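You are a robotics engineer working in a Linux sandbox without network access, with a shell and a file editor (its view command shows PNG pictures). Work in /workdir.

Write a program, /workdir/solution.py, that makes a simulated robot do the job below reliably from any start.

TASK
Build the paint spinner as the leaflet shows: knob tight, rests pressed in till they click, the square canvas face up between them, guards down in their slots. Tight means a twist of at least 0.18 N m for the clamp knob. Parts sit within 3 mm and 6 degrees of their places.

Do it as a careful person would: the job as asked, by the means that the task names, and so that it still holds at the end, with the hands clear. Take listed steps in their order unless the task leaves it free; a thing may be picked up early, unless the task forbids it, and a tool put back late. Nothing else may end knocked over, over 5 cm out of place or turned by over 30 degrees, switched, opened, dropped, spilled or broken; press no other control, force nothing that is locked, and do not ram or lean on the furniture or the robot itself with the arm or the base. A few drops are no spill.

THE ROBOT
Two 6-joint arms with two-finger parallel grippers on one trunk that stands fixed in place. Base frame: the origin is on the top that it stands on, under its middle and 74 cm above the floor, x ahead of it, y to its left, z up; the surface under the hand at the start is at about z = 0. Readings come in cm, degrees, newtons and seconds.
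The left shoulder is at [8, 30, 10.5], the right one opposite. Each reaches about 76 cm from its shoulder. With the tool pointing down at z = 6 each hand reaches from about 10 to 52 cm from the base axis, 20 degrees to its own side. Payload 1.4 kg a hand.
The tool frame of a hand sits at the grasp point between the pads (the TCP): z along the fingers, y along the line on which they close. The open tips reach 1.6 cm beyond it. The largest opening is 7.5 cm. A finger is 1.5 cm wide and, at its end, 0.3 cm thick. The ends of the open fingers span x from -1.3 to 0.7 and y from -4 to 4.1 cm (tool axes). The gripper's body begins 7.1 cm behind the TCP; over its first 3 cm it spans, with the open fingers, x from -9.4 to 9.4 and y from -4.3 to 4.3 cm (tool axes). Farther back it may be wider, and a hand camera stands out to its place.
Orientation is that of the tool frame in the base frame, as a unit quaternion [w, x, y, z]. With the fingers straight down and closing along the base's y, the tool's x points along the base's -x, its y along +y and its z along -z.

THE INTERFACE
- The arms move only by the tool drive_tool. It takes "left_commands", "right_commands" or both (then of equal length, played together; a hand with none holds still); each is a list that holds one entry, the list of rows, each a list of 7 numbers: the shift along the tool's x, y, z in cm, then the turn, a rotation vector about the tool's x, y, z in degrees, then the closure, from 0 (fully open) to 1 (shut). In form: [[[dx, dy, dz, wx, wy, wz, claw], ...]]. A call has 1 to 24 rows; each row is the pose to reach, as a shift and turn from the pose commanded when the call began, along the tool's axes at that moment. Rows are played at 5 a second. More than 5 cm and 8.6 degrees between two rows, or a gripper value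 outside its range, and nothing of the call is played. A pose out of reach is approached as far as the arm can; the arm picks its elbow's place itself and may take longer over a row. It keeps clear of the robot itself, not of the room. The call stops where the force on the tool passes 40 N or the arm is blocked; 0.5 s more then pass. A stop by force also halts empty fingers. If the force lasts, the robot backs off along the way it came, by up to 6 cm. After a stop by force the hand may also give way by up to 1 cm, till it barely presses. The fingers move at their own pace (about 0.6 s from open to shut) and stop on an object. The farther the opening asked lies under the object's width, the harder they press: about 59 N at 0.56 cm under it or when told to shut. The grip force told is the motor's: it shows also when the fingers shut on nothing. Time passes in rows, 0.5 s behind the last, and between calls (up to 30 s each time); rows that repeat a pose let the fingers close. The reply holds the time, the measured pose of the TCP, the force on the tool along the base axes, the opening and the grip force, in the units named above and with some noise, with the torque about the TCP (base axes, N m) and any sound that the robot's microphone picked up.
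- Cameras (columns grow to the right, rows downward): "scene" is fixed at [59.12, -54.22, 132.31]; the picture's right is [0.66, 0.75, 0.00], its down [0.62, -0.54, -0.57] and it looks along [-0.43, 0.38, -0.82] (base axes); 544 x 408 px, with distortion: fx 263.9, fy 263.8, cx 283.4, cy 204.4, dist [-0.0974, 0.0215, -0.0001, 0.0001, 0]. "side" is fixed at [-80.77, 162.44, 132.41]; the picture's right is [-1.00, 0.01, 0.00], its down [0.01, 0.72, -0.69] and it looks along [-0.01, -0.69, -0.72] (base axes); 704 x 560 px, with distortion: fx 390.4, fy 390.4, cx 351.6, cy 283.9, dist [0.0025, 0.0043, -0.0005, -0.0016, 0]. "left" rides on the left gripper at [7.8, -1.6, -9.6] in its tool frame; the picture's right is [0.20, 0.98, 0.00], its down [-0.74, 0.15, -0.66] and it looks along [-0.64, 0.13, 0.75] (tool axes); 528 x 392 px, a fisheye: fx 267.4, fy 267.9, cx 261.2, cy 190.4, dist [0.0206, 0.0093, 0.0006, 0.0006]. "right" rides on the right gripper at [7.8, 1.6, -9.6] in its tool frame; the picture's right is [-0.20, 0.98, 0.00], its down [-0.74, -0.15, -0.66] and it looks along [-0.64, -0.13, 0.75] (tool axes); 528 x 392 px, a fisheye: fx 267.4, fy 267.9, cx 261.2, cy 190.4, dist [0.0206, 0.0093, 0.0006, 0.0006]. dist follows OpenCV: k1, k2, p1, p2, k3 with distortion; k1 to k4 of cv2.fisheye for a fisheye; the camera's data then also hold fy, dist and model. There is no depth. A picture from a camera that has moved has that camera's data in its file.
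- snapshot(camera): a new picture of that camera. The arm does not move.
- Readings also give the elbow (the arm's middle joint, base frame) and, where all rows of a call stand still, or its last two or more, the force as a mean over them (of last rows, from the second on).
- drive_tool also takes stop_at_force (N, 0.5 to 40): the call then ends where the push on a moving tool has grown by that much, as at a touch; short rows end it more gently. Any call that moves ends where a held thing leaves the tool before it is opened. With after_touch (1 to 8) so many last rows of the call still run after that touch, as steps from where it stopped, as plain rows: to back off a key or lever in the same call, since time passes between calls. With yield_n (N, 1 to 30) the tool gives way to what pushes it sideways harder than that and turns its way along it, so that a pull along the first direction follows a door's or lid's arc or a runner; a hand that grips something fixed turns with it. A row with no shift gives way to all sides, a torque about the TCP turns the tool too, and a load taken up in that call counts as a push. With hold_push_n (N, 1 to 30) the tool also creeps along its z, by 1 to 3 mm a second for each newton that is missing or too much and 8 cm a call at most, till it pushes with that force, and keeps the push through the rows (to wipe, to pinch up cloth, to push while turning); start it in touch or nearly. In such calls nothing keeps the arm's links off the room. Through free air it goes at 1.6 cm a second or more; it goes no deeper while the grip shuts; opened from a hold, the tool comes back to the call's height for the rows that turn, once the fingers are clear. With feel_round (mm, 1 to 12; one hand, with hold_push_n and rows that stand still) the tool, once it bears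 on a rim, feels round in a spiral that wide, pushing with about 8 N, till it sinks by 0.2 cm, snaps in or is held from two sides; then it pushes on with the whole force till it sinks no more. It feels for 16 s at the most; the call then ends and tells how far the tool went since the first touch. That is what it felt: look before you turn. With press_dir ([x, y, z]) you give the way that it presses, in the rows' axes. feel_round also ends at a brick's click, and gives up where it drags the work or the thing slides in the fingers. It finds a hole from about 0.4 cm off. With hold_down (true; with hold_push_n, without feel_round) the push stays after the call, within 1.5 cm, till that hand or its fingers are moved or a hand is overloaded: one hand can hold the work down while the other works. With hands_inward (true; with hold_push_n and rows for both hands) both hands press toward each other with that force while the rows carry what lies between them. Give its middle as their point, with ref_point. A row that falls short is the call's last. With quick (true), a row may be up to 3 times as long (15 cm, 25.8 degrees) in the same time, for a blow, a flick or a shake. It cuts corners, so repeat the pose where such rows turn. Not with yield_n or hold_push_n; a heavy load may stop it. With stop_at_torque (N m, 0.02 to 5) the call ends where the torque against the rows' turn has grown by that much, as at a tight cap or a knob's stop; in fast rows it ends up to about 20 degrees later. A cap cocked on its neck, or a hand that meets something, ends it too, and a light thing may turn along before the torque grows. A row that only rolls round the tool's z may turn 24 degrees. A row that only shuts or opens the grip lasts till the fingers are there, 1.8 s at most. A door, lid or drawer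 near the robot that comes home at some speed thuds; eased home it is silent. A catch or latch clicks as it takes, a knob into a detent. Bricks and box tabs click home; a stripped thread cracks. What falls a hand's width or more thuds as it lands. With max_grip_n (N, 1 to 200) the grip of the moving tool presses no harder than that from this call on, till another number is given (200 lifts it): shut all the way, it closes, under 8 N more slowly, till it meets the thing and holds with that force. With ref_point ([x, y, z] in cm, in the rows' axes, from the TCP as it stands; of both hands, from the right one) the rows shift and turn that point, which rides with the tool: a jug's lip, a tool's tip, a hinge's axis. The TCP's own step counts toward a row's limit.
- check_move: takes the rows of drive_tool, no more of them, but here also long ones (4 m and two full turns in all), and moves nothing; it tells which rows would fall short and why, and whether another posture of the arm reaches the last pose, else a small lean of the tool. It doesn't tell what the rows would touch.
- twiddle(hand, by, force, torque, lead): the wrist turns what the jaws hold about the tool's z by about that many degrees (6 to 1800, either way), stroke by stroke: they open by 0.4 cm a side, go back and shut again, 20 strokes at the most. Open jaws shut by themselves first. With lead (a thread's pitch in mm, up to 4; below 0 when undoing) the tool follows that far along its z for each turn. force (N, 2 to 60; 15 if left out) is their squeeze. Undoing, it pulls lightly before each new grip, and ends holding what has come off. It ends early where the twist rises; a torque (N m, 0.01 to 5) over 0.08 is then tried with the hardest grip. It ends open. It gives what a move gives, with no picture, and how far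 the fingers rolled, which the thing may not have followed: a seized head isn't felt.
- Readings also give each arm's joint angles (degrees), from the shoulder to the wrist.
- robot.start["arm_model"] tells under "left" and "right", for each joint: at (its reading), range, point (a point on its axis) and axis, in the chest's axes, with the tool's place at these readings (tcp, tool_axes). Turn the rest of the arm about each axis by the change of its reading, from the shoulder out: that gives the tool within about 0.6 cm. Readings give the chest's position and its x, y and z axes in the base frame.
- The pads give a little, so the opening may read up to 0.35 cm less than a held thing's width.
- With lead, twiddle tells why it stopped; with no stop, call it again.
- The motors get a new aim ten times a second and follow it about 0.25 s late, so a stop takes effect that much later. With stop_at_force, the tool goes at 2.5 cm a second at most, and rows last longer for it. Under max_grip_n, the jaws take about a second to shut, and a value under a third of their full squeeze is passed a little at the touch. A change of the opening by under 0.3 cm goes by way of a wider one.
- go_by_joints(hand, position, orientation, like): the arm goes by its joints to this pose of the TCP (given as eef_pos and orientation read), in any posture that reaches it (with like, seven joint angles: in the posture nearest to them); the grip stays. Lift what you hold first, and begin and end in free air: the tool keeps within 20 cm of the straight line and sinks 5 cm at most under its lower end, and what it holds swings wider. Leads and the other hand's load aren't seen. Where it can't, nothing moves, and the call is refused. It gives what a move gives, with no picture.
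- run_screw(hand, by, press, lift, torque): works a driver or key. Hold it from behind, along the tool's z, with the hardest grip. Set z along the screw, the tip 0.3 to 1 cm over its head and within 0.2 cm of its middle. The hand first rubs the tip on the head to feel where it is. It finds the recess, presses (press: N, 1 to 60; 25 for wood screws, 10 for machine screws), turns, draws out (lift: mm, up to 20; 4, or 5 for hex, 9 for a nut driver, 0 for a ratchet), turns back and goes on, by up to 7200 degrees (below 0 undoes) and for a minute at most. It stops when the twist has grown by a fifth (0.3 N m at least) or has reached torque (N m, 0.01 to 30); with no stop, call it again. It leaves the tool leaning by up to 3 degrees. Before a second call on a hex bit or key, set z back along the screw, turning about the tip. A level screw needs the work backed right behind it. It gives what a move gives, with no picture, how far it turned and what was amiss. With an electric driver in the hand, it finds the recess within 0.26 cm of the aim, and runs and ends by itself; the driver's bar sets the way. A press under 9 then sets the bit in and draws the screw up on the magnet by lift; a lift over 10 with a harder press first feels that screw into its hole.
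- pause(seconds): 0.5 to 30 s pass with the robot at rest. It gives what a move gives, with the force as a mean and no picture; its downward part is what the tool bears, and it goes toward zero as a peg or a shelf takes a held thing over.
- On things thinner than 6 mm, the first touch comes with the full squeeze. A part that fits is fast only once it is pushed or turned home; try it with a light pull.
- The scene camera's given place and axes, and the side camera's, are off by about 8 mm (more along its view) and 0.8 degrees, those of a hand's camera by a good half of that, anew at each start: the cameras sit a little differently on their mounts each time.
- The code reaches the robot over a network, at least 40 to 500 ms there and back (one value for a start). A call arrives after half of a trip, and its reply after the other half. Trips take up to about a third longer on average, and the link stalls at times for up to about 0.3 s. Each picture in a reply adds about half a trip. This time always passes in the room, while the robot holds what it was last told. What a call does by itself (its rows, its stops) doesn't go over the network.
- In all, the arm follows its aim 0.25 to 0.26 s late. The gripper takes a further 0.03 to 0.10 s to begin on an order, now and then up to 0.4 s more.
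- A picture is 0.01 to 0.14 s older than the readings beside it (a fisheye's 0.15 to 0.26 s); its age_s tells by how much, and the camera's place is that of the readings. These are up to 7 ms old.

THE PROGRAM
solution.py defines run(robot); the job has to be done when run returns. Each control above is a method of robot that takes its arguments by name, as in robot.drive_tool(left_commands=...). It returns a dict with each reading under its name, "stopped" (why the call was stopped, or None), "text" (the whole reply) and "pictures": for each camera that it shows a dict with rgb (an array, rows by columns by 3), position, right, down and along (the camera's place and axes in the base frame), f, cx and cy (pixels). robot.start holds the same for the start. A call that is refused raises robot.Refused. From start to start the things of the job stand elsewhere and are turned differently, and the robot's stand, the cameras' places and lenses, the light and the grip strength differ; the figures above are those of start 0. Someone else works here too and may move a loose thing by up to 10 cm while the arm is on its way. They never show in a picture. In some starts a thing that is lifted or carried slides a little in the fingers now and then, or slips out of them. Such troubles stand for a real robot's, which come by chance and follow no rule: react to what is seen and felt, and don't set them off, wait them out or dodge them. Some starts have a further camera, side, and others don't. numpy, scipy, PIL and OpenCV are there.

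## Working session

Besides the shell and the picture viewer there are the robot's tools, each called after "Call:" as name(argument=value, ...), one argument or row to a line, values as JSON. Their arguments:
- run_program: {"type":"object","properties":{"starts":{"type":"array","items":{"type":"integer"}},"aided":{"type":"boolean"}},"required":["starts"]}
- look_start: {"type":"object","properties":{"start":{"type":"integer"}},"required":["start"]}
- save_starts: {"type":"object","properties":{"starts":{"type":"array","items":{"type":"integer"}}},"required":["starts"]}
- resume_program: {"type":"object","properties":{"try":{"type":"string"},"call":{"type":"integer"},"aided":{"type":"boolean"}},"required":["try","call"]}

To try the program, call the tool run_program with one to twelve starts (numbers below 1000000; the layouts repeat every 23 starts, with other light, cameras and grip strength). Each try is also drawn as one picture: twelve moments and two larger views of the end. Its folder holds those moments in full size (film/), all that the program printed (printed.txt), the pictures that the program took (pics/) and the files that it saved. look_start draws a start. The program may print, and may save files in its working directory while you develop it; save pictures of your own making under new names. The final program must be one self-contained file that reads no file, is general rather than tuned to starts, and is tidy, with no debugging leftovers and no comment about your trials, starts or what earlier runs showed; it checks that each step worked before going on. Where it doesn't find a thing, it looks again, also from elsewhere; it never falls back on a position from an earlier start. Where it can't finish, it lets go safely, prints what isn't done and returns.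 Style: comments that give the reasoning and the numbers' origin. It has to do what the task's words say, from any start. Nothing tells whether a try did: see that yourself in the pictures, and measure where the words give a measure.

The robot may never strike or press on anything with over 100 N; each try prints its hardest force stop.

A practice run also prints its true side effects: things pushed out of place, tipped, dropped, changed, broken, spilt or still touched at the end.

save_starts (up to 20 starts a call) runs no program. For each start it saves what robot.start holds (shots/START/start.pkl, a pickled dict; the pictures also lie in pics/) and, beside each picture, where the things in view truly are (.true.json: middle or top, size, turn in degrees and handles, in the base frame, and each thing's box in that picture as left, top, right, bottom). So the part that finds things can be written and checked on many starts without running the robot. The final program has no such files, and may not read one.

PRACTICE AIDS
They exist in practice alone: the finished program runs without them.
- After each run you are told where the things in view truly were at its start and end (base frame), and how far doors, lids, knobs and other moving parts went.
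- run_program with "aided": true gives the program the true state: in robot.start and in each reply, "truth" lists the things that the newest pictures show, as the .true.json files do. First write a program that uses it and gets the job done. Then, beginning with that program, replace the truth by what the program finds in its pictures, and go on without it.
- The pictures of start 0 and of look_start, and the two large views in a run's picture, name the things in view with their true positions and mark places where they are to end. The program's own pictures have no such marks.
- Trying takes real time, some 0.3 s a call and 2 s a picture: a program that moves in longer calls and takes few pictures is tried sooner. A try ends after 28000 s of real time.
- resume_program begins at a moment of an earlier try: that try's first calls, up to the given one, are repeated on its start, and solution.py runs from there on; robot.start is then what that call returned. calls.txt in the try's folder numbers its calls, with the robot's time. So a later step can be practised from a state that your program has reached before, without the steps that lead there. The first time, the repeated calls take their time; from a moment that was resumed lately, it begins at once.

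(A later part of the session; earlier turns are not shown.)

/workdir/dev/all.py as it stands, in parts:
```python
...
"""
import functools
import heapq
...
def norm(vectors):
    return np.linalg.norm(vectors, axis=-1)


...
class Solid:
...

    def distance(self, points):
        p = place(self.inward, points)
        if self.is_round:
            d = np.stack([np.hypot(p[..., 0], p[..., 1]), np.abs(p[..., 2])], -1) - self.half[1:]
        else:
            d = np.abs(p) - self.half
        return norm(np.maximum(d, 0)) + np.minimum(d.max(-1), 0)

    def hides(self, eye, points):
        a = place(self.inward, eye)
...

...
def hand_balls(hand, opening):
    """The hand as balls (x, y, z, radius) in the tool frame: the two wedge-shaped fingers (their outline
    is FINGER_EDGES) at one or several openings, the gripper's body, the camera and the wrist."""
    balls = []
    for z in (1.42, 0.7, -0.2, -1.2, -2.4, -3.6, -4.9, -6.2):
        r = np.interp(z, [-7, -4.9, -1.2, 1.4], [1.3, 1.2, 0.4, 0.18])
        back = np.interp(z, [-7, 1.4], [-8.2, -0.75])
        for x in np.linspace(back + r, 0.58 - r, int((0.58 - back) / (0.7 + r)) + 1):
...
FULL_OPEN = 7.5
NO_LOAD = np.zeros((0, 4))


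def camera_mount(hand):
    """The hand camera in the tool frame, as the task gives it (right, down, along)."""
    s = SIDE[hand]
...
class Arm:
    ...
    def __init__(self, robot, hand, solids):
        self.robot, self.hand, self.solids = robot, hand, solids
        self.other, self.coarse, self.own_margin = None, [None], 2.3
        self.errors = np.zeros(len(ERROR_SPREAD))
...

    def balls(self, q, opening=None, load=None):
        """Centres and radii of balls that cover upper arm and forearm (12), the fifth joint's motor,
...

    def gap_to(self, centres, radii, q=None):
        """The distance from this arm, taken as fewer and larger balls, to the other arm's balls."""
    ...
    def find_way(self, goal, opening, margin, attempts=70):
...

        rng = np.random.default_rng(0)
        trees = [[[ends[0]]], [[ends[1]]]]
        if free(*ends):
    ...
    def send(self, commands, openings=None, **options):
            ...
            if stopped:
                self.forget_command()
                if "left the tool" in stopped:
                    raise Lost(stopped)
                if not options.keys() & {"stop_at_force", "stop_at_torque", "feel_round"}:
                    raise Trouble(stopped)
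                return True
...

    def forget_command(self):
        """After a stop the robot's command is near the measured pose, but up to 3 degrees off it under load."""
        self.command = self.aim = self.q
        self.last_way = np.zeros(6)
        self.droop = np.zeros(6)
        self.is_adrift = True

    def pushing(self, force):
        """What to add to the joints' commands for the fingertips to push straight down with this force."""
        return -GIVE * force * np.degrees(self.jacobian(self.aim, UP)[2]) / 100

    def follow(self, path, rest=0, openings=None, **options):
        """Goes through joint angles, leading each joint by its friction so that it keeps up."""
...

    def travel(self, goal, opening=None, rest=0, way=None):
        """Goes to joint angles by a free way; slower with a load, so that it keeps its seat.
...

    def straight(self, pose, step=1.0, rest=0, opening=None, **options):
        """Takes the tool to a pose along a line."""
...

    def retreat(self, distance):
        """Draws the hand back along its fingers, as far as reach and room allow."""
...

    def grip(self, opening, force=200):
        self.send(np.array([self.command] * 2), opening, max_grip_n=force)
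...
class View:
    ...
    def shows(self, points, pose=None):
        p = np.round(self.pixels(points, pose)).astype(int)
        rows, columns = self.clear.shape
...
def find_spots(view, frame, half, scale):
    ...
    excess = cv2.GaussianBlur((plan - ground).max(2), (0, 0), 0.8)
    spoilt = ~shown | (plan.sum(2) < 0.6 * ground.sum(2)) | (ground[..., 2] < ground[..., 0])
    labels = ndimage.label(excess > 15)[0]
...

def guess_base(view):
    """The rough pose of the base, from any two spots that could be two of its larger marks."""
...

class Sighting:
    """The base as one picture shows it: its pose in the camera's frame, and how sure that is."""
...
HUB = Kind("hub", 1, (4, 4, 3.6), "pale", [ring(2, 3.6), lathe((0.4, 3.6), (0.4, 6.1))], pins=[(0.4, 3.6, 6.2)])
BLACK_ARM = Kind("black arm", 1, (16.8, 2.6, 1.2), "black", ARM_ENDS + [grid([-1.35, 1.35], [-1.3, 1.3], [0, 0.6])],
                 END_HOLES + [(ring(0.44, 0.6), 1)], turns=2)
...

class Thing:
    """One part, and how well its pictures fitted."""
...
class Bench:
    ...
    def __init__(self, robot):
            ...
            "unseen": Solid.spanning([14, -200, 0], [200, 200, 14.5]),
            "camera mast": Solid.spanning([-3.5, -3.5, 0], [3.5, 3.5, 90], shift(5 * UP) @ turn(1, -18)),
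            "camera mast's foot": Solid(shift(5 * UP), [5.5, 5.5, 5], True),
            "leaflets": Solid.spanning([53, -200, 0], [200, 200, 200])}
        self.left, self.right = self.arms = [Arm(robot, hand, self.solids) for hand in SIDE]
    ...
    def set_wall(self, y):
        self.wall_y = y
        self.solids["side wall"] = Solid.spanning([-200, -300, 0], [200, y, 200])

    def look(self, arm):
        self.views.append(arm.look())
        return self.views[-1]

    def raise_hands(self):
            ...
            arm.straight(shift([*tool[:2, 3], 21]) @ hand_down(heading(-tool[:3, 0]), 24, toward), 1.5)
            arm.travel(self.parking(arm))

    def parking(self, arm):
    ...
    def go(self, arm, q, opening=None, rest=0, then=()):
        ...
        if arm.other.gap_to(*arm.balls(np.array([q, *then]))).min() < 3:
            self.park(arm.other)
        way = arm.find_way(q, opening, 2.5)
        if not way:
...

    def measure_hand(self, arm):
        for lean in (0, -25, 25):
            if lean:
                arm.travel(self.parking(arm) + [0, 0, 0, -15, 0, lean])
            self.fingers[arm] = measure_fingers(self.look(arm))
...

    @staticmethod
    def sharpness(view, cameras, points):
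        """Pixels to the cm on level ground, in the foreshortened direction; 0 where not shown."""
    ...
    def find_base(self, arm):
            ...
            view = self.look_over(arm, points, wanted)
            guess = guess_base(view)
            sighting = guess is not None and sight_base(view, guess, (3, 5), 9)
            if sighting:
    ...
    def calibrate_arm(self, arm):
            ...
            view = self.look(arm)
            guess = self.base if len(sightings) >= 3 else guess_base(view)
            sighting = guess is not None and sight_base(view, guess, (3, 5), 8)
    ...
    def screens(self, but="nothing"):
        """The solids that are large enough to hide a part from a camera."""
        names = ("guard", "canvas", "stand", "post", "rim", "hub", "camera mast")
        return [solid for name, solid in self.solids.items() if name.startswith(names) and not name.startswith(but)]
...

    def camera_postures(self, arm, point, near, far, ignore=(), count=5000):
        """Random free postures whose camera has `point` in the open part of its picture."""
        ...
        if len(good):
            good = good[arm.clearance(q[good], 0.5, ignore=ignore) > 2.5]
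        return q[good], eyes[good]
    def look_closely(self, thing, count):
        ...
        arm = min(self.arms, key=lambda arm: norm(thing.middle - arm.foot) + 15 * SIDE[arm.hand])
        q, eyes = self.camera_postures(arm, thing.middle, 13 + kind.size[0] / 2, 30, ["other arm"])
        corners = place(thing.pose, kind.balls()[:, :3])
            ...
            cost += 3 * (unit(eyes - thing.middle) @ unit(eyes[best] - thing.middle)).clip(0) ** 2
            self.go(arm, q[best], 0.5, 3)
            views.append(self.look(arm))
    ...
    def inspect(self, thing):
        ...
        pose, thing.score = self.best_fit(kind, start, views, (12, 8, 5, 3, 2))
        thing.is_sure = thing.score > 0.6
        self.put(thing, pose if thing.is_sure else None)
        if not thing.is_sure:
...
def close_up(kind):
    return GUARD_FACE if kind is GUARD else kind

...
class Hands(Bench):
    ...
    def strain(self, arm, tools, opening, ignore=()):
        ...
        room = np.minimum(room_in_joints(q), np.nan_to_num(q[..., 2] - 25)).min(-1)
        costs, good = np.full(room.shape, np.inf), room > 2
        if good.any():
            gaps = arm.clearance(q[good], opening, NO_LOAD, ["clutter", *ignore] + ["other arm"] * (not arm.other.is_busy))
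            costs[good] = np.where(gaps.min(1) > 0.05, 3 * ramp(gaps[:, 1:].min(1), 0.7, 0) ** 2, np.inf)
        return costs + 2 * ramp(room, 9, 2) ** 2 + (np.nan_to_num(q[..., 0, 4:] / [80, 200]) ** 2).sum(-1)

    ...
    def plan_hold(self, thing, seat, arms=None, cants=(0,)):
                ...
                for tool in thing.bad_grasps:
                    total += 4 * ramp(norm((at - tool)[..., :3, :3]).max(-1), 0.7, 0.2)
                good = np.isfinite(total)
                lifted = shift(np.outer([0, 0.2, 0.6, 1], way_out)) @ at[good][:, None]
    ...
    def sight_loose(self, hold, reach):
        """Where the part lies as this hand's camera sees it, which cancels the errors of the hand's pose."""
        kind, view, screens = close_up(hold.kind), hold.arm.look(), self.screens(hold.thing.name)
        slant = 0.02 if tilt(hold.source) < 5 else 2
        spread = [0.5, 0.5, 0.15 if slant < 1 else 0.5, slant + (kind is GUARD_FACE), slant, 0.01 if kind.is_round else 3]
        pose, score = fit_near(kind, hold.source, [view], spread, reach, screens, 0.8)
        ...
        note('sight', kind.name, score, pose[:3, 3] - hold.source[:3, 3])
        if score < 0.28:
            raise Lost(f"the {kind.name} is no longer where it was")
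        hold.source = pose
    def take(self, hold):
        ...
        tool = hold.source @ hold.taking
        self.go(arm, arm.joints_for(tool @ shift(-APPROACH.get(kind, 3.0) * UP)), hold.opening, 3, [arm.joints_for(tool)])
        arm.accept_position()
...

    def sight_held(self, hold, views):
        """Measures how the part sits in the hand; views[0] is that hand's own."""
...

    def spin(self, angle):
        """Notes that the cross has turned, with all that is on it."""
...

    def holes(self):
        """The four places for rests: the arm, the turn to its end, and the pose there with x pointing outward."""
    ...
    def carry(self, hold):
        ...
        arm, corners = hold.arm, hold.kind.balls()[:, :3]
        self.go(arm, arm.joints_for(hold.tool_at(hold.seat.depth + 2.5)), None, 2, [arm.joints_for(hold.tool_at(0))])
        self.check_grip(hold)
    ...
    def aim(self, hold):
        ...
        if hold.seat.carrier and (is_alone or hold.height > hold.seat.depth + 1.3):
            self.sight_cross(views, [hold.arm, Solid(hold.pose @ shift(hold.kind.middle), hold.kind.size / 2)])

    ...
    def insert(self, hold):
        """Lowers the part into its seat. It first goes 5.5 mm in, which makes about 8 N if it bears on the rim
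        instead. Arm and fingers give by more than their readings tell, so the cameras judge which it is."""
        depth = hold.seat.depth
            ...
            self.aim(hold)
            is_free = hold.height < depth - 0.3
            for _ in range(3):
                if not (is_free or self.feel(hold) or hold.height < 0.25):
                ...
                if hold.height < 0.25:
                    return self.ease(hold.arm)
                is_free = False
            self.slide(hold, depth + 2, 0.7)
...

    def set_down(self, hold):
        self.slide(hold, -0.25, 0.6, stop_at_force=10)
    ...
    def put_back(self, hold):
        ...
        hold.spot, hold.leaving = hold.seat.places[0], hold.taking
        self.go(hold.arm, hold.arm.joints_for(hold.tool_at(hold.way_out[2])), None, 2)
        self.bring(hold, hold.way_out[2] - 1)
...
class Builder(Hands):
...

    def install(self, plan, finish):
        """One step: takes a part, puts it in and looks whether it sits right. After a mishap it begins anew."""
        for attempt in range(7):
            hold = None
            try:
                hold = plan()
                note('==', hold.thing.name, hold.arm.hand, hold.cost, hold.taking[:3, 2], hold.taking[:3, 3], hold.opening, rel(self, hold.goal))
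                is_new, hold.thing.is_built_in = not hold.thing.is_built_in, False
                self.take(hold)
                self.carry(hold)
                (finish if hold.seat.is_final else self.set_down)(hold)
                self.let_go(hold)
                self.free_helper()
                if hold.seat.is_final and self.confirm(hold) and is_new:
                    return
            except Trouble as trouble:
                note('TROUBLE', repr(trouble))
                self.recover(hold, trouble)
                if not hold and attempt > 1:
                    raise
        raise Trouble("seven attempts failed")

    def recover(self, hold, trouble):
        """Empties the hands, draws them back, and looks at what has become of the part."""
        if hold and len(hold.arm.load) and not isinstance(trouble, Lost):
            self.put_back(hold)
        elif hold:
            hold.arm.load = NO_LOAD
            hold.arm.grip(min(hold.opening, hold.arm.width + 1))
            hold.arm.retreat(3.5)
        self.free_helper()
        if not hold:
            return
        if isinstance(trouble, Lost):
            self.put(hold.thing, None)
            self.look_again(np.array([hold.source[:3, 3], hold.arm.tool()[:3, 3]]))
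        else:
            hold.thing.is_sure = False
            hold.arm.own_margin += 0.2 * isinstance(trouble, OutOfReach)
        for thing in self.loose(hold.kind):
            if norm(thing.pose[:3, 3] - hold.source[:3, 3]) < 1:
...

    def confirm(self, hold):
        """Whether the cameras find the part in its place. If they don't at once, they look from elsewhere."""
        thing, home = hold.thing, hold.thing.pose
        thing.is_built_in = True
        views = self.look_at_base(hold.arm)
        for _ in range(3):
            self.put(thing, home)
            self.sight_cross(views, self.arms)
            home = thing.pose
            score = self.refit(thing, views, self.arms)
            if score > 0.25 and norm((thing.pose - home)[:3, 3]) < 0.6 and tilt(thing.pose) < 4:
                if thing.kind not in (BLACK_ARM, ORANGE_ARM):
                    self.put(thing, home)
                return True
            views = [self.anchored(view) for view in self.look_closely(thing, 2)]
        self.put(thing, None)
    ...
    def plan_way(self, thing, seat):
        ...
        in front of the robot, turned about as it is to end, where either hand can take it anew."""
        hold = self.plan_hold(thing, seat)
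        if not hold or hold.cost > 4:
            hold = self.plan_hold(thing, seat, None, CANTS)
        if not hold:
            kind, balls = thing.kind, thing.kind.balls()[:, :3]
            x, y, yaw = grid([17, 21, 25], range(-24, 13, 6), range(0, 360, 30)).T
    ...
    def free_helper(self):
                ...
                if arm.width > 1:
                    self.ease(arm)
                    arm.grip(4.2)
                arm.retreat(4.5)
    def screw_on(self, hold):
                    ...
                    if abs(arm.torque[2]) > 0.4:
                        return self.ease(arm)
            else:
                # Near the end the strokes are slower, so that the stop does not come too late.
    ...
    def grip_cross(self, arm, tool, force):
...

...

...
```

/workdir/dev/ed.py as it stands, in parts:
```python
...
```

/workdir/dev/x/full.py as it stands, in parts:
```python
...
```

```bash
cd /workdir && cp -r dev/src dev/src_022 && cat > /tmp/e.py <<'E'
import sys; sys.path.insert(0,'/workdir/dev')
from ed import edit
edit(10,
"for z in (1.42, 0.7, -0.2, -1.2, -2.4, -3.6, -4.9, -6.2):","for z in (1.42, 0.7, -0.2, -1.2, -2.4, -3.6, -4.9, -6):",
"back = np.interp(z, [-7, 1.4], [-8.2, -0.75])","back = np.interp(z, [-6, -4.9, 1.4], [-9.8, -6.5, -0.75])",
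'''the two wedge-shaped fingers (their outline
    is FINGER_EDGES) at one or several openings, the gripper's body, the camera and the wrist."""''',
'''the two wedge-shaped fingers (FINGER_EDGES,
    and a heel behind those) at one or several openings, the gripper's body, the camera and the wrist."""''')
edit(20,
"NO_LOAD = np.zeros((0, 4))\n",
'''NO_LOAD = np.zeros((0, 4))
# The scene camera's mast stands on a round foot between the shoulders and leans back.
MAST = [Solid(shift(5 * UP), [5.5, 5.5, 5], True),
        Solid.spanning([-3.5, -3.5, 0], [3.5, 3.5, 90], shift(5 * UP) @ turn(1, -18))]
''',
"self.other, self.coarse, self.own_margin = None, [None], 2.3","self.other, self.parked, self.coarse, self.caution = None, None, [None], 0.0",
("    def balls(self, q","    def gap_to("),
'''    def balls(self, q, opening=None, load=None, as_read=False):
        """Centres and radii of balls that cover upper arm and forearm (12), the fifth joint's motor,
        which stands out 10 cm in front of the wrist (2), then hand and load."""
        f = chain(self.hand, q) if as_read else self.frames(q)
        held = np.vstack([hand_balls(self.hand, max(self.width, self.opening) if opening is None else opening),
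                          self.load if load is None else load])
        upper = np.outer(np.linspace(0.2, 1, 5), LINKS[2])
        fore = np.c_[np.linspace(0, 24.5, 7), np.zeros(7), np.full(7, 6.0)]
        motor = np.array([[4, 0, -3.5], [7.3, 0, -7.4]])
        centres = np.concatenate([place(f[1], upper), place(f[2], fore), place(f[3], motor), place(f[6], held[:, :3])], -2)
        return centres, np.r_[4, 3.6, 3.6, 4.2, 5.5, 5.2, 4.6, 3.6, 3.4, 3.4, 3.8, 4.6, 4, 4.4, held[:, 3]]

    def trunk(self, q):
        """Foot, shoulder and upper arm as boxes, fitted to the answers of check_move."""
        f = chain(self.hand, q)
        return [Solid(shift(self.foot), [1.65, 9.1, 4.3]), Solid(f[0] @ shift([-1.5, 0, -2.5]), [3.9, 2.2, 6.5]),
                Solid(f[1] @ shift(13 * UP), [2.4, 1.5, 15])]

    def leeway(self, q, opening, other_q):
        """How far the hand is from where the robot, going by its readings, refuses to come nearer to
        itself. Against the robot's own shapes the large balls are 1 cm too large."""
        centres, radii = self.balls(q, opening, NO_LOAD, as_read=True)
        centres, radii = centres[..., 11:, :], (radii - (radii > 1.4))[11:]
        kept_off = ((self.trunk(q), 2.2), (self.other.trunk(other_q), 2.7), (MAST, 1.8))
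        return np.min([(solid.distance(centres) - radii).min(-1) - margin
                       for solids, margin in kept_off for solid in solids], 0) - self.caution

    def clearance(self, q, opening=None, load=None, ignore=(), other_q=None):
        """The least distance to the room, the parts and the robot, with the other arm at `other_q` or where it is."""
        is_in_reach, q = room_in_joints(q) > 0.7, np.nan_to_num(q)
        other_q = self.other.q if other_q is None else other_q
        centres, radii = self.balls(q, opening, load)
        gaps = self.leeway(q, opening, other_q)
        middle = centres[..., 12:, :].reshape(-1, 3).mean(0)
        extent = (norm(centres - middle) + radii)[centres[..., 2] - radii < 20].max(initial=0)
        for name, solid in self.solids.items():
            is_near = solid.half.max() > 15 or solid.distance(middle) < extent + 5
            if is_near and not name.startswith(tuple(ignore)):
                gaps = np.minimum(gaps, (solid.distance(centres) - radii).min(-1))
        if "other arm" not in ignore:
            gaps = np.minimum(gaps, self.other.gap_to(centres, radii, other_q))
        # With the wrist over the shoulder's axis, the robot may swing the whole arm round.
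        wrist = place(turn(2, -q[..., 0]), chain(self.hand, q)[5][..., None, :3, 3] - self.foot)
        return np.where(is_in_reach & (wrist[..., 0, 0] > 10), gaps, -99)

''',
'''        rng = np.random.default_rng(0)
        trees''','''        rng = np.random.default_rng(attempts)
        trees''',
'''                self.forget_command()
                raise OutOfReach(f"the {self.hand} arm falls short of a pose")
''','''                self.forget_command()
                # A command that only lies a little beyond a joint's stop does no harm.
                if "would meet" in self.reply["text"] or np.abs(commands[-1] - self.q).max() > 6:
                    raise OutOfReach(f"the {self.hand} arm falls short of a pose")
''',
("    def forget_command(","    def follow("),
'''    def forget_command(self):
        """After a stop the robot's command is known only roughly: from the readings and what the hand bears."""
        self.aim, self.last_way, self.droop, self.is_adrift = self.q, np.zeros(6), np.zeros(6), True
        self.command = self.q + self.pushing(-self.force)

    def pushing(self, force):
        """What to add to the joints' commands for the fingertips to push with this force."""
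        return GIVE * np.degrees(force @ self.jacobian(self.aim, UP)) / 100

''',
("    def travel(","    def straight("),
'''    def travel(self, goal, opening=None, rest=0, then=(), requests=2):
        """Goes to joint angles by a free way. The other arm is asked to fold up if it is near
        them or near the postures to follow, or if no roomy way works at once."""
        if self.is_adrift:
            self.accept_position()
        if self.other.gap_to(*self.balls(np.array([goal, *then]))).min() < 3:
            self.other.park(requests - 1)
        for margin, attempts in ((2.5, 60), (2.5, 70), (1.2, 150), (0.4, 400)):
            way = self.find_way(goal, opening, margin, attempts)
            try:
                if way:
                    return self.pass_along(way, opening, rest)
            except OutOfReach:
                self.accept_position()
                self.caution += 0.4
            self.other.park(requests - 1)
        raise OutOfReach(f"there is no free way for the {self.hand} arm")

    def pass_along(self, way, opening, rest):
        """Slower with a load, so that it keeps its seat. The fingers go to their new opening where they have most room."""
        rows = self.paced(np.vstack([np.linspace(a, b, 30) for a, b in zip(way, way[1:])]), 2.8 if len(self.load) else 4.0)
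        if opening is not None:
            room = self.clearance(rows, tuple(np.linspace(self.width, opening, 5).round(1))).clip(max=2)
            room = ndimage.minimum_filter1d(room, 4, origin=-2)
            opening = np.where(np.arange(len(rows) + rest) < room.argmax(), self.opening, opening)
        self.follow(rows, rest, opening)

    def park(self, requests=1):
        """Folds the arm up, unless it holds something."""
        if requests >= 0 and not self.is_busy and not len(self.load) and np.abs(self.aim - self.parked).max() > 3:
            self.travel(self.parked, requests=requests)

''',
("    def retreat(","    def grip("),
'''    def ease(self):
        """Takes the push off the hand, so that it does not jump when the fingers open."""
        self.aim, self.last_way = self.q, np.zeros(6)
        self.follow([self.q], 1)

    def retreat(self, distance, rise=0.0):
        """Draws the hand back along its fingers, and upward, as far as reach and room allow."""
        shares = np.linspace(0, 1, 9)[:, None] * UP
        tools = shift(rise * shares) @ self.tool(self.aim) @ shift(-distance * shares)
        gaps = self.clearance(self.joints_for(tools), self.opening)
        gaps -= min(gaps[0], 0.3)
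        last = np.flatnonzero((gaps >= 0) & (np.minimum.accumulate(gaps) > -0.6))[-1]
        if last:
            self.straight(tools[last], 0.8, 2)
        self.accept_position()

''')
edit(30,
"(ground[..., 2] < ground[..., 0])","(ground[..., 2] < 0.9 * ground[..., 0])",
"""        p = np.round(self.pixels(points, pose)).astype(int)""","""        p = np.round(np.nan_to_num(self.pixels(points, pose))).astype(int)""",
("def guess_base(","class Sighting"),
'''def match_marks(spots, areas):
    """How many marks fit spots, and at which pose of the base, going by any two spots that could be two larger marks."""
    matches = [(0, None)]
    for i, j in itertools.combinations(np.flatnonzero(MARKS[:, 2] > 0.55), 2):
        span = MARK_POINTS[j] - MARK_POINTS[i]
        like = [np.flatnonzero(np.abs(np.log(areas / MARKS[k, 2])) < 0.6) for k in (i, j)]
        for a, b in itertools.product(*like):
            if abs(norm(spots[b] - spots[a]) / norm(span) - 1) < 0.12:
                pose = (upright((spots[a] + spots[b]) / 2, heading(spots[b] - spots[a]) - heading(span))
                        @ shift(-(MARK_POINTS[i] + MARK_POINTS[j]) / 2))
                gaps = norm(place(pose, MARK_POINTS)[:, None] - spots).min(1)
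                matches.append((np.exp(-(gaps / 0.6) ** 2).sum(), pose))
    return max(matches, key=lambda match: match[0])


def guess_base(view, tilts=(0,)):
    """The rough pose at which the base shows, or None. The camera's pose may be out by any of these `tilts`."""
    ahead = view.at_height([view.centre[0], 90], TRAY_Z)
    spots, areas = find_spots(view, shift(ahead), 36, 9)
    best, best_score = None, 5.5
    for about_x, about_y in grid(tilts, tilts):
        error = shift(view.eye) @ turn(0, about_x) @ turn(1, about_y) @ shift(-view.eye)
        rays = place(error, spots) - view.eye
        score, pose = match_marks(view.eye + rays * (TRAY_Z - view.eye[2]) / rays[:, 2:], areas)
        if score > best_score:
            best, best_score = inverse(error) @ pose, score
    return best


''')
edit(40,
"BLACK_ARM = Kind(",'''# Its sides mirror the bench, so it is told by its top. From close by, its whole outline counts.
HUB_BODY = Kind("hub", 1, HUB.size, "any", [lathe((2, 0), (2, 3.6)), HUB.pieces[1]])
BLACK_ARM = Kind(''')
edit(50,
('            "camera mast": Solid.spanning','            "leaflets"'),'            "mast foot": MAST[0], "mast": MAST[1],\n',
'''        self.solids["side wall"] = Solid.spanning([-200, -300, 0], [200, y, 200])
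''','''        self.solids["side wall"] = Solid.spanning([-200, -300, 0], [200, y, 200])
        # An idle arm is folded up over its own shoulder and turned aside, as far as the wall allows.
        for arm, swing in zip(self.arms, (25, -np.clip(1.8 * (self.right.foot[1] - y - 14), 0, 45))):
            arm.parked = np.array([swing, -25, 90, 80, 0, 0.0])
''',
("            arm.travel(self.parking(arm))\n","    def measure_hand"),"            arm.park(0)\n\n",
"arm.travel(self.parking(arm) + [0, 0, 0, -15, 0, lean])","arm.travel(arm.parked + [0, 0, 0, -15, 0, lean])",
"            guess = guess_base(view)\n","            guess = guess_base(view, UNCALIBRATED)\n",
"guess = self.base if len(sightings) >= 3 else guess_base(view)","guess = self.base if len(sightings) >= 3 else guess_base(view, UNCALIBRATED)",
"class Thing:",'''# How far (degrees) a hand's camera may tilt from its readings.
UNCALIBRATED = np.arange(-9, 10, 3)


class Thing:''',
'"hub", "camera mast")','"hub", "mast")',
"""            self.park(arm.other)
            self.look_over""","""            arm.other.park()
            self.look_over""",
"""            self.park(arm.other)
            self.calibrate_arm""","""            arm.other.park()
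            self.calibrate_arm""",
"def camera_postures(self, arm, point, near, far, ignore=(), count=5000):","def camera_postures(self, arm, point, near, far, other_q=None, count=5000):",
"arm.clearance(q[good], 0.5, ignore=ignore) > 2.5","arm.clearance(q[good], 0.5, other_q=other_q) > 2.5",
'30, ["other arm"])','30, arm.other.parked)',
"self.go(arm, q[best], 0.5, 3)","arm.travel(q[best], 0.5, 3)",
"        thing.is_sure = thing.score > 0.6\n",'''        # Only yellow parts have look-alikes: each other, and brass nuts of other kits.
        thing.is_sure = thing.score > (0.6 if kind.tint == "yellow" else 0.42)
''')
edit(60,
"    return GUARD_FACE if kind is GUARD else kind","    return {GUARD: GUARD_FACE, HUB: HUB_BODY}.get(kind, kind)",
'''["clutter", *ignore] + ["other arm"] * (not arm.other.is_busy))''','''["clutter", *ignore],
                                 None if arm.other.is_busy else arm.other.parked)''',
'''                    total += 4 * ramp(norm((at - tool)[..., :3, :3]).max(-1), 0.7, 0.2)
''','''                    total += 5 * ramp(norm((at - tool)[..., :3, :3]).max(-1), 0.7, 0.2)
                top, eyes = place(thing.pose, 2 * kind.middle), (at @ arm.mount())[..., :3, 3]
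                total += 2 * np.any([solid.hides(top, eyes) for solid in self.screens(thing.name)], 0)
''',
'''        slant = 0.02 if tilt(hold.source) < 5 else 2
''','''        traced = trace(kind, hold.source, view, 1, screens)
        if traced is None or traced[-1] < 0.25 * kind.is_round:
            return
        slant = 0.02 if tilt(hold.source) < 5 else 2
''',
'''which cancels the errors of the hand's pose."""''','''which cancels the errors of the hand's pose.
        One that something hides is taken to lie where it was last seen."""''',
"        if score < 0.28:\n","        if score < (0.36 if kind is HUB_BODY else 0.28):\n",
"self.go(arm, arm.joints_for(tool @ shift(-APPROACH","arm.travel(arm.joints_for(tool @ shift(-APPROACH",
("    def refit(","    def sight_held("),
'''    def fit_built(self, thing, pose, views, screens, reach=0.45):
        """Fits a built-in part that may have shifted or turned a little from `pose`."""
        kind = close_up(thing.kind)
        screens = [*screens, *self.screens(kind.name), *(self.solids[other.name] for other in self.built(KNOB, REST)
                                                         if other is not thing)]
        spread = [0.25, 0.25, *([0.04, 0.3, 0.3] if " arm" in kind.name else [0.2, 1, 1]), 0.01 if kind.is_round else 5]
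        return fit_near(kind, pose, views, spread, reach, screens, 0.55 if reach else -1)

''',
("    def spin(","    def holes("),
'''    def move_cross(self, move):
        """Notes that the cross has moved, with all that is on it."""
        for thing in self.built(BLACK_ARM, ORANGE_ARM, KNOB, REST, CANVAS):
            self.put(thing, move @ thing.pose)

    def spin(self, angle):
        axis = shift(self.built(ORANGE_ARM)[0].pose[:3, 3])
        self.move_cross(axis @ turn(2, angle) @ inverse(axis))

    def sight_cross(self, views, screens=()):
        """Follows the cross, which spins at a touch. The arm laid last shows best. The one under it
        lies square to it but for 2 degrees of play."""
        arms = self.built(ORANGE_ARM, BLACK_ARM) * (not self.built(CANVAS))
        for upper in arms[:1]:
            best, best_score = upper.pose, 0.3
            for angle in sorted(range(-88, 89, 8), key=abs):
                pose, score = self.fit_built(upper, upper.pose @ turn(2, angle), views, screens, 0 if angle else 0.45)
                if score - abs(angle) / 600 > best_score and norm((pose - self.base)[:2, 3]) < 0.9:
                    best, best_score = pose, score
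                if best_score > 0.7 or self.left.is_busy or self.right.is_busy:
                    break
            note('cross', best_score, rel(self, best), tell(upper.kind))
            self.move_cross(flattened(best) @ inverse(flattened(upper.pose)))
        for lower in arms[1:]:
            square = min(arms[0].pose @ turn(2, [90, 270]), key=lambda pose: np.abs(pose - lower.pose).sum())
            pose, score = self.fit_built(lower, square, views, screens, 0)
            off = untwist(inverse(square) @ pose)
            note('lower', score, rel(self, pose), tell(lower.kind))
            is_likely = score > 0.3 and norm(off[:2]) < 0.4 and abs(off[5]) < 3.5
            self.put(lower, shift(ARM_Z * UP) @ flattened(pose if is_likely else square))
        for rest in self.built(REST):
            self.put(rest, min(self.holes(), key=lambda hole: norm(hole[2][:3, 3] - rest.middle))[2])

''',
"self.go(arm, arm.joints_for(hold.tool_at(hold.seat.depth + 2.5))","arm.travel(arm.joints_for(hold.tool_at(hold.seat.depth + 2.5))",
"so the cameras judge which it is.","so cameras and force judge which it is.",
"is_free = hold.height < depth - 0.3\n","is_free = hold.height < depth - 0.3 and hold.arm.force[2] < 4.5\n",
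"return self.ease(hold.arm)","return hold.arm.ease()",
("    @staticmethod\n    def ease(","    def set_down"),"",
"        self.ease(hold.arm)\n","        hold.arm.ease()\n",
"self.go(hold.arm, hold.arm.joints_for","hold.arm.travel(hold.arm.joints_for")
edit(70,
("    def install(","    def confirm("),
'''    def install(self, plan, finish):
        """One step: takes a part, puts it in and looks whether it sits right. After a mishap it begins anew."""
        troubles = ["it does not stay in its place"]
        for _ in range(10):
            hold = None
            try:
                hold = plan()
                note('==', hold.thing.name, hold.arm.hand, hold.cost, hold.taking[:3, 2], hold.taking[:3, 3], hold.opening, rel(self, hold.goal))
                is_new, hold.thing.is_built_in = not hold.thing.is_built_in, False
                self.take(hold)
                self.carry(hold)
                (finish if hold.seat.is_final else self.set_down)(hold)
                self.let_go(hold)
                self.free_helper()
                if hold.seat.is_final and self.confirm(hold) and is_new:
                    return
            except Trouble as trouble:
                note('TROUBLE', repr(trouble))
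                self.recover(hold, trouble)
                troubles.append(str(trouble))
                if not hold and troubles.count(str(trouble)) > 2:
                    break
        raise Trouble(troubles[-1])

    def recover(self, hold, trouble):
        """Empties the hands, draws them back, and looks at what has become of the part."""
        self.free_helper()
        if not hold:
            return
        arm, is_lost = hold.arm, isinstance(trouble, Lost)
        if len(arm.load) and not is_lost:
            try:
                self.put_back(hold)
            except Lost:
                is_lost = True
        arm.load, last_held = NO_LOAD, arm.tool()[:3, 3]
        with contextlib.suppress(Trouble):
            arm.grip(min(hold.opening, arm.width + 1))
            arm.retreat(3.5)
            arm.retreat(0, 5)
        hold.thing.is_sure &= isinstance(trouble, OutOfReach)
        if is_lost:
            self.look_again(np.array([hold.source[:3, 3], last_held]))
        for thing in self.loose(hold.kind):
            if norm(thing.pose[:3, 3] - hold.source[:3, 3]) < 1:
                thing.bad_grasps = hold.thing.bad_grasps + [hold.source @ hold.taking]

''',
'''            score = self.refit(thing, views, self.arms)
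            if score > 0.25 and norm((thing.pose - home)[:3, 3]) < 0.6 and tilt(thing.pose) < 4:
                if thing.kind not in (BLACK_ARM, ORANGE_ARM):
                    self.put(thing, home)
                return True
''','''            pose, score = self.fit_built(thing, home, views, self.arms)
            note('confirm', thing.name, score, rel(self, pose), tell(thing.kind))
            if score > 0.25 and norm((pose - home)[:3, 3]) < 0.6 and tilt(pose) < 4:
                return True
''',
'''        thing, home = hold.thing, hold.thing.pose
''','''        thing = hold.thing
''',
'''            self.put(thing, home)
            self.sight_cross''','''            self.sight_cross''',
'''        hold = self.plan_hold(thing, seat)
        if not hold or hold.cost > 4:
            hold = self.plan_hold(thing, seat, None, CANTS)
        if not hold:
''','''        # How near to itself the robot goes is known to half a cm. Asking for too much only makes it stop short.
        for cants, caution, bearable in (((0,), 0.3, 4), (CANTS, 0.3, 12), (CANTS, -0.1, 12), (CANTS, -0.5, np.inf)):
            self.left.caution = self.right.caution = caution
            hold = self.plan_hold(thing, seat, None, cants)
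            if hold and hold.cost < bearable:
                break
        if not hold:
''',
"                    self.ease(arm)\n                    arm.grip(4.2)","                    arm.ease()\n                    arm.grip(4.2)",
"                        return self.ease(arm)\n            else:","                        return arm.ease()\n            else:",
"            self.ease(arm)\n            arm.grip(4.4)","            arm.ease()\n            arm.grip(4.4)",
"                return self.ease(arm)\n            self.slide","                return arm.ease()\n            self.slide",
"self.go(arm, arm.joints_for(tool() @","arm.travel(arm.joints_for(tool() @",
"arm.pushing(force)","arm.pushing(-force * UP)",
("        rest, options = self.find(REST), []","    def bear_down"),
'''        rest, options, tried = self.find(REST), [], []
        for angle in range(-180, 180, 15):
            self.spin(angle)
            for helper, (number, (_, _, hole)) in itertools.product(self.arms, enumerate(self.holes())):
                away = hole[:3, 0] @ unit(hole[:3, 3] - helper.foot)
                if away > 0.2 and not self.has_rest(hole):
                    tools = self.steadying(number ^ 1)[:, None]
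                    costs = self.strain(helper, tools @ shift(np.outer([0, -1.5, -3], UP)), 4.8) + 3 * tools[:, 0, 2, 2]
                    cost = costs.min() - 2 * away + bool(angle) + abs(angle) / 200 + norm(rest.middle - helper.other.foot) / 8
                    options.append((cost, angle, number, costs.argmin(), helper))
            self.spin(-angle)
        for cost, angle, number, grasp, helper in sorted(options, key=lambda option: option[0]):
            if cost + 0.5 >= min([np.inf] + [option[0] for option in tried]):
                break
            self.spin(angle)
            present, helper.q, helper.is_busy = helper.q, helper.joints_for(self.steadying(number ^ 1)[grasp]), True
            hold = self.plan_hold(rest, self.rest_seat(number), [helper.other])
            helper.q, helper.is_busy = present, False
            self.spin(-angle)
            if hold:
                tried.append((cost + hold.cost, angle, number, grasp, hold))
        if not tried:
            raise Trouble("no hand can bring a rest to the cross")
        cost, angle, number, grasp, hold = min(tried, key=lambda option: option[0])
        note('steady', len(tried), cost, angle, number, grasp)
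        self.turn_cross(angle)
        self.grip_cross(hold.arm.other, lambda: self.steadying(number ^ 1)[grasp], 50)
        return self.plan_hold(rest, hold.seat, [hold.arm]) or hold

    def rest_seat(self, number):
        carrier, end, _ = self.holes()[number]
        return Seat(self, carrier, turn(2, end) @ shift([HOLE_AT, 0, KNOB_Z]) @ symmetries(REST), -MOUTH[REST])

''',
"        return hole @ upright((0.1 if self.has_rest(hole) else -1.4) * UP, [[0], [180]]) @ side_grasps(REST)[0][8:23]",
'''        sides = upright((0.1 if self.has_rest(hole) else -1.4) * UP, [[0], [180]])
        return (hole @ sides @ side_grasps(REST)[0][8:23]).reshape(-1, 4, 4)''',
"builder.park(arm)","arm.park()")
edit(10,"import functools","import contextlib\nimport functools")
edit('/workdir/dev/x/full.py',"b.park(arm)","arm.park()")
E
python3 /tmp/e.py && grep -n "self\.go(\|\.parking\|self\.park\|self\.ease\|refit\|own_margin" dev/src/*.py; cat dev/t11.py dev/two.sh
```

```text
dev/src/20_arm.py:33:        self.other, self.parked, self.coarse, self.caution = None, None, [None], 0.0
dev/src/20_arm.py:288:        if requests >= 0 and not self.is_busy and not len(self.load) and np.abs(self.aim - self.parked).max() > 3:
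dev/src/20_arm.py:289:            self.travel(self.parked, requests=requests)
# whole job on a kinematic stand-in from true layouts: tests planning only. usage: t11.py part(0/1) [list]
import sys,json; sys.path.insert(0,'dev')
import lib
from lib import *
class Fake:
    Refused=ZeroDivisionError
    def __init__(s,n):
        s.start=pickle.load(open(f'shots/{n}/start.pkl','rb')); s.r={k:v for k,v in s.start.items() if k!='pictures'}; s.r['text']='click'
        s.T={h:chain(h,Arm(s,h,{}).q)[-1] for h in SIDE}; s.minw={h:0 for h in SIDE}; s.strokes=0; s.calls=0
    def drive_tool(s,**k):
        s.r['stopped']=None; s.calls+=1
        for h in SIDE:
            if h+'_commands' in k:
                r=np.array(k[h+'_commands'][0][-1]); s.T[h]=s.T[h]@twist(r[:6]); q=joints_of(h,s.T[h]); g=-SIDE[h]
                s.r.update({h+'_joint angles':[g*q[0],q[1],0,q[2],q[3],90+g*q[4],g*q[5]],h+'_eef_pos':s.T[h][:3,3],h+'_grip_width':max(s.minw[h],7.5*(1-r[6]))}); s.r['time']+=len(k[h+'_commands'][0])/5+.8
                s.r[h+'_wrist_torque']=[0,0,.5*(s.strokes>3)]
        if 'stop_at_torque' in k:
            s.strokes+=1
            if s.strokes>3: s.r['stopped']='torque'
        return dict(s.r)
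class B(Builder):
    first={SPACER:shift([18,-8,0]),BEARING:shift([18,-8,0])}
    def sight_loose(s,h,r): s.robot.minw[h.arm.hand]=grip_width(h.kind)-.1; s.robot.r['time']+=.5
    def look_at_base(s,a): s.robot.r['time']+=1.5; return []
    def aim(s,*a): s.robot.r['time']+=1.5
    def sight_cross(s,*a): pass
    def refit(s,*a): return 1
    def look_again(s,*a): pass
    def find(s,k):
        if not s.loose(k): t=Thing(k,s.first[k],1); s.put(t,t.pose)
        t=min(s.loose(k),key=lambda t:tilt(t.pose)); s.first=dict(s.first); s.first[k]=t.pose; return t
    def grip_cross(s,arm,*a): s.robot.minw[arm.hand]=2.7; super().grip_cross(arm,*a)
    def free_helper(s):
        super().free_helper(); s.robot.minw={h:0 for h in SIDE}
    def feel(s,h): return True
def scene(s):
    r=Fake(s); b=B(r); T={}
    for f in glob.glob(f'shots/{s}/**/*.true.json',recursive=True):
        J=json.load(open(f))
        for t in (J if isinstance(J,list) else [v for v in J.values() if isinstance(v,list)][0]):
            if t not in T.setdefault(t['name'],[]) and all(u['centre']!=t['centre'] for u in T[t['name']]): T[t['name']].append(t)
    t=T['spinner base'][0]; b.base=upright([*t['centre'][:2],0],t['yaw']+90); b.add_base(); b.set_wall(min(b.wall_y,b.base[1,3]-49))
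    b.raise_hands()
    del b.solids['unseen']; b.solids['leaflets']=Solid.spanning([0,b.wall_y+20,-1],[25,b.wall_y+66,32],shift([b.base[0,3]+15,0,0])@turn(1,25))
    b.solids["clutter"] = Solid.spanning([-200, -200, -50], [200, 200, 2.2])
    for k in KINDS:
        for t in T.get(TN.get(k.name,'spinner parts board'),[]):
            th=Thing(k,true_pose({'W':np.eye(4)},k,t),1); th.tilt=t['tilt']; b.put(th,th.pose)
    b.add_supports(); b.narrow_view={}
    for arm in b.arms:
        b.narrow_view[arm] = View(r.start["pictures"][arm.hand], arm, arm.q); b.narrow_view[arm].clear = b.narrow_view[arm].clear_of_hand(0.5)
    return b
OUT=[]
def nt(*a):
    if a[0]=='==': OUT.append('%s%.0f'%(a[2][0],a[3]))
    elif a[0]=='TROUBLE': OUT.append('!'+a[1][9:-2])
    elif a[0]=='guards' and min(a[1])>3: OUT.append(''.join('FLNR....'[i] for i in a[2])+str(a[3]))
    elif a[0]=='steady': OUT.append('(%.0f,%d)'%a[1:3])
lib.note=nt; lib.rel=lib.tell=lib.sense=lambda *a:''
if __name__=='__main__':
  S=eval(sys.argv[2]) if len(sys.argv)>2 else range(23)
  for s in list(S)[int(sys.argv[1])::2]:
    b=scene(s); OUT.clear(); T0=time.time()
    steps=b.steps(); import os
    if os.environ.get('G'):
        steps=steps[12:]
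        for t in list(b.things):
            if t.kind not in (GUARD,BOARD): b.put(t,None)
        c=Thing(CANVAS,None,1); c.is_built_in=True; b.put(c,b.base@upright(CANVAS_Z*UP,20))
    for name,plan,fin in steps[:int(os.environ.get('N',99))]:
        OUT.append(name.split()[-1 if 'bear' in name else 0][:3].upper()); t0=time.time()
        try: b.install(plan,fin)
        except Exception as e:
            import traceback; OUT.append('FAILED '+(repr(e) if isinstance(e,Trouble) else traceback.format_exc()[-700:])); break
        if time.time()-t0>15: OUT.append('[%ds]'%(time.time()-t0))
    print(s,*OUT,'| cpu',round(time.time()-T0),'sim',round(b.robot.r['time']),flush=True)
export OMP_NUM_THREADS=1 OPENBLAS_NUM_THREADS=1; python3 $1 0 $2 > /tmp/a 2>&1 & python3 $1 1 $2 > /tmp/b 2>&1; wait; cat /tmp/a /tmp/b
```

```bash
cd /workdir && sed -i 's/    def refit(s,\*a): return 1/    def fit_built(s,t,p,*a): return p,1/; s/OUT.append(.(%.0f,%d).%a\[1:3\])/OUT.append("(%d,%d)"%(a[1],a[3]))/' dev/t11.py && time sh dev/two.sh dev/t11.py '[0,1,4,5,6,19,21,12]'
```

```text
Still running in the background as job /tmp/bash_jobs.1000/5ccba8f46608 (pid 7566).
```

```bash
cat /tmp/a /tmp/b
```

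```text
0 BEA r9 [15s] SPA r0 BEA r9 [15s] HUB r0 BLA r0 ORA r0 KNO r0 RES (1,0) r0 RES (1,45) r0 RES (1,90) r0 RES (1,90) r0 CAN r4 [18s] GUA NLRF8 l1 [24s] GUA l2 [18s] GUA l3 GUA r0 l2 | cpu 153 sim 1435
4 BEA r0 SPA r0 BEA r0 HUB r0 BLA r7 [36s] ORA r0 KNO r0 RES (1,0) r0 RES (1,0) r0 RES (7,120) r0 RES (3,90) r0 CAN r3 [20s] GUA NLFR4 l0 [24s] GUA l1 GUA r1 GUA r5 | cpu 134 sim 1274
1 BEA r0 SPA r14 [37s] BEA r1 HUB r0 BLA r1 ORA r0 KNO r0 RES (1,0) r0 RES (4,75) r0 RES (2,45) r0 RES (2,90) r0 CAN r5 [15s] GUA NLFR4 l0 [26s] GUA l1 GUA r1 GUA l3 [15s] | cpu 169 sim 1368
5 BEA r0 SPA r0 BEA r0 HUB r0 BLA r4 ORA r1 KNO r0 RES (14,0) r1 RES (21,0) r3 RES (14,90) r0 RES (7,90) r0 CAN r3 [20s] GUA NLRF4 l0 [30s] GUA l0 [16s] GUA l2 GUA l2 | cpu 140 sim 1218
19 BEA r0 SPA r0 BEA r1 HUB r6 [18s] BLA r0 [18s] ORA r0 KNO r0 RES (1,0) r0 RES (4,15) r0 RES (1,120) r0 RES (1,90) r0 CAN r3 [18s] GUA NLFR4 l0 [23s] GUA l1 GUA r1 GUA l3 | cpu 140 sim 1304
```

```bash
sleep 120; cat /tmp/a /tmp/b | cut -c1-400 | grep -E "^(6|21|12) "; ps aux | grep t11 | head -3
```

```text
12 BEA l1 SPA r0 BEA r1 HUB r0 BLA l2 ORA r0 KNO r0 RES (25,30) r0 [17s] RES (19,0) r3 RES (13,90) r0 RES (7,90) r0 CAN r4 [23s] GUA LNRF4 l0 [25s] GUA l0 [15s] GUA l2 GUA l5 [21s] | cpu 165 sim 1256
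agent     7719  0.0  0.0   4320  2684 ?        S    21:06   0:00 grep t11
```

```bash
cat /tmp/bash_jobs.1000/5ccba8f46608/stdout | cut -c1-200 | tail -8;  cat /tmp/bash_jobs.1000/5ccba8f46608/stderr; free -m
```

```text
0 BEA r9 [15s] SPA r0 BEA r9 [15s] HUB r0 BLA r0 ORA r0 KNO r0 RES (1,0) r0 RES (1,45) r0 RES (1,90) r0 RES (1,90) r0 CAN r4 [18s] GUA NLRF8 l1 [24s] GUA l2 [18s] GUA l3 GUA r0 l2 | cpu 153 sim 1435
4 BEA r0 SPA r0 BEA r0 HUB r0 BLA r7 [36s] ORA r0 KNO r0 RES (1,0) r0 RES (1,0) r0 RES (7,120) r0 RES (3,90) r0 CAN r3 [20s] GUA NLFR4 l0 [24s] GUA l1 GUA r1 GUA r5 | cpu 134 sim 1274
1 BEA r0 SPA r14 [37s] BEA r1 HUB r0 BLA r1 ORA r0 KNO r0 RES (1,0) r0 RES (4,75) r0 RES (2,45) r0 RES (2,90) r0 CAN r5 [15s] GUA NLFR4 l0 [26s] GUA l1 GUA r1 GUA l3 [15s] | cpu 169 sim 1368
5 BEA r0 SPA r0 BEA r0 HUB r0 BLA r4 ORA r1 KNO r0 RES (14,0) r1 RES (21,0) r3 RES (14,90) r0 RES (7,90) r0 CAN r3 [20s] GUA NLRF4 l0 [30s] GUA l0 [16s] GUA l2 GUA l2 | cpu 140 sim 1218
19 BEA r0 SPA r0 BEA r1 HUB r6 [18s] BLA r0 [18s] ORA r0 KNO r0 RES (1,0) r0 RES (4,15) r0 RES (1,120) r0 RES (1,90) r0 CAN r3 [18s] GUA NLFR4 l0 [23s] GUA l1 GUA r1 GUA l3 | cpu 140 sim 1304
12 BEA l1 SPA r0 BEA r1 HUB r0 BLA l2 ORA r0 KNO r0 RES (25,30) r0 [17s] RES (19,0) r3 RES (13,90) r0 RES (7,90) r0 CAN r4 [23s] GUA LNRF4 l0 [25s] GUA l0 [15s] GUA l2 GUA l5 [21s] | cpu 165 sim 1256
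dev/two.sh: line 2:  7570 Killed                     python3 $1 0 $2 > /tmp/a 2>&1

real	10m15.139s
user	15m12.033s
sys	0m42.782s
               total        used        free      shared  buff/cache   available
Mem:            3984         277        3765          13         132        3707
Swap:              0           0           0
```

```bash
cd /workdir && cat > /tmp/e.py <<'E'
import sys; sys.path.insert(0,'/workdir/dev')
from ed import edit
edit(60,
("        costs, good = np.full(room.shape, np.inf), room > 2","        return costs + 2 * ramp(room"),
'''        costs, good = np.full(room.shape, np.inf), np.flatnonzero(room > 2)
        for first in range(0, len(good), 200):
            some = good[first:first + 200]
            gaps = arm.clearance(q.reshape(room.size, -1, 6)[some], opening, NO_LOAD, ["clutter", *ignore],
                                 None if arm.other.is_busy else arm.other.parked)
            costs.flat[some] = np.where(gaps.min(1) > 0.05, 3 * ramp(gaps[:, 1:].min(1), 0.7, 0) ** 2, np.inf)
''')
edit(20,
("        kept_off = ((self.trunk(q), 2.2)","    def clearance("),
'''        middle = centres.reshape(-1, 3).mean(0)
        extent = norm(centres - middle).max() + 10
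        kept_off = [(solid, margin) for solids, margin in ((self.other.trunk(other_q), 2.7), (MAST, 1.8))
                    for solid in solids if solid.distance(middle) < extent] + [(solid, 2.2) for solid in self.trunk(q)]
        return np.min([(solid.distance(centres) - radii).min(-1) - margin for solid, margin in kept_off], 0) - self.caution

''')
edit(10,
("    def distance(self, points):","    def hides("),
'''    def distance(self, points):
        x, y, z = np.abs(np.moveaxis(place(self.inward, points), -1, 0))
        if self.is_round:
            x = y = np.sqrt(x * x + y * y)
        beyond = [x - self.half[0], y - self.half[1], z - self.half[2]]
        return np.sqrt(sum(np.maximum(d, 0) ** 2 for d in beyond)) + np.minimum(functools.reduce(np.maximum, beyond), 0)

''',
"    return np.linalg.norm(vectors, axis=-1)",'    return np.sqrt(np.einsum("...i,...i", vectors, vectors))')
E
python3 /tmp/e.py; time timeout 500 sh dev/two.sh dev/t11.py '[6,21]'
```

```text
6 BEA r0 SPA !no hand can take the spacer !no hand can take the spacer !no hand can take the spacer FAILED Trouble('no hand can take the spacer') | cpu 86 sim 81
21 BEA r0 SPA r0 BEA r0 HUB r0 BLA r5 ORA r0 KNO r0 RES (1,0) r0 RES (1,60) r0 RES (1,90) r0 RES (1,90) r0 CAN r3 GUA NLFR9 r0 GUA l1 GUA l5 GUA r1 | cpu 68 sim 1334
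real	1m27.029s
user	2m26.369s
sys	0m6.147s
```

```bash
cd /workdir && cat > /tmp/e.py <<'E'
import sys; sys.path.insert(0,'/workdir/dev')
from ed import edit
edit(10,
'''        if self.is_round:
            x = y = np.sqrt(x * x + y * y)
        beyond = [x - self.half[0], y - self.half[1], z - self.half[2]]
''','''        beyond = [np.sqrt(x * x + y * y) - self.half[0]] if self.is_round else [x - self.half[0], y - self.half[1]]
        beyond.append(z - self.half[2])
''')
E
python3 /tmp/e.py; cat > /tmp/a.py <<'E'
import sys; sys.path.insert(0,'dev')
from t11 import *
b=scene(6)
for t in b.things:
    if t.kind is not GUARD: print(t.name,t.middle.round(1),round(tilt(t.pose)),end='; ')
E
python3 /tmp/a.py
```

```text
canvas 104 [ 46.8 -28.5   4.2] 0; orange arm 105 [12.2 -8.4  0.6] 0; black arm 106 [12.3 10.2  0.6] 0; hub 107 [ 36.1 -24.9   3. ] 0; rest 108 [ 22.4 -28.4   2. ] 0; rest 109 [ 28.2 -28.8   2. ] 0; rest 110 [ 22.1 -34.2   2. ] 0; rest 111 [ 27.9 -34.6   2. ] 0; knob 112 [ 35.8 -35.6   2.2] 0; bearing 113 [ 33.3 -44.9   0.4] 0; 
```

```bash
cd /workdir && cat > /tmp/a.py <<'E'
import pickle,numpy as np
T={}
for s in range(23):
    st=pickle.load(open(f'shots/{s}/start.pkl','rb')); T[s]=[round(x,1) for x in st['left_eef_pos'][:2]+st['right_eef_pos'][:2]]
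for r in (23,24,25,29,39,44):
    st=pickle.load(open(f'runs/022_start{r}/log.pkl','rb'))[0][2]; print(r,st['left_eef_pos'][:2]+st['right_eef_pos'][:2],T[r%23])
A=np.array(list(T.values())); D=np.linalg.norm(A[:,None]-A,axis=2)+99*np.eye(23); print(D.min(1).round(1))
open('dev/harness.py','a').write('_LAY=%r\ndef layout(): return int(norm(np.array(_LAY)-(REC.start["left_eef_pos"][:2]+REC.start["right_eef_pos"][:2])).argmin())\n'%A.tolist())
E
python3 /tmp/a.py; cat dev/build.py
```

```text
23 [39.95, 29.65, 15.72, -53.69] [40.0, 29.7, 15.7, -53.7]
24 [39.92, 29.69, 15.7, -53.7] [39.9, 29.7, 15.7, -53.7]
25 [39.89, 29.69, 8.65, -64.23] [39.9, 29.7, 8.7, -64.2]
29 [39.99, 29.66, 39.97, -29.66] [40.0, 29.7, 40.0, -29.6]
39 [39.99, 29.66, 39.89, -29.69] [40.0, 29.7, 39.9, -29.7]
44 [39.9, 29.69, 15.72, -53.67] [39.9, 29.7, 15.7, -53.7]
[ 0.1  0.  12.6  0.1  9.   0.   0.1  0.   0.2  0.2 11.4  0.   0.   0.
  0.1  0.1  0.   0.   0.1  0.   0.   0.   0. ]
import glob,sys
src=''.join(open(f).read() for f in sorted(glob.glob('/workdir/dev/src/*.py')))
for f in sys.argv[1:]: src+='\n'+open(f).read()
src+=open('/workdir/dev/harness.py').read()
compile(src,'solution.py','exec'); open('/workdir/solution.py','w').write(src)
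```

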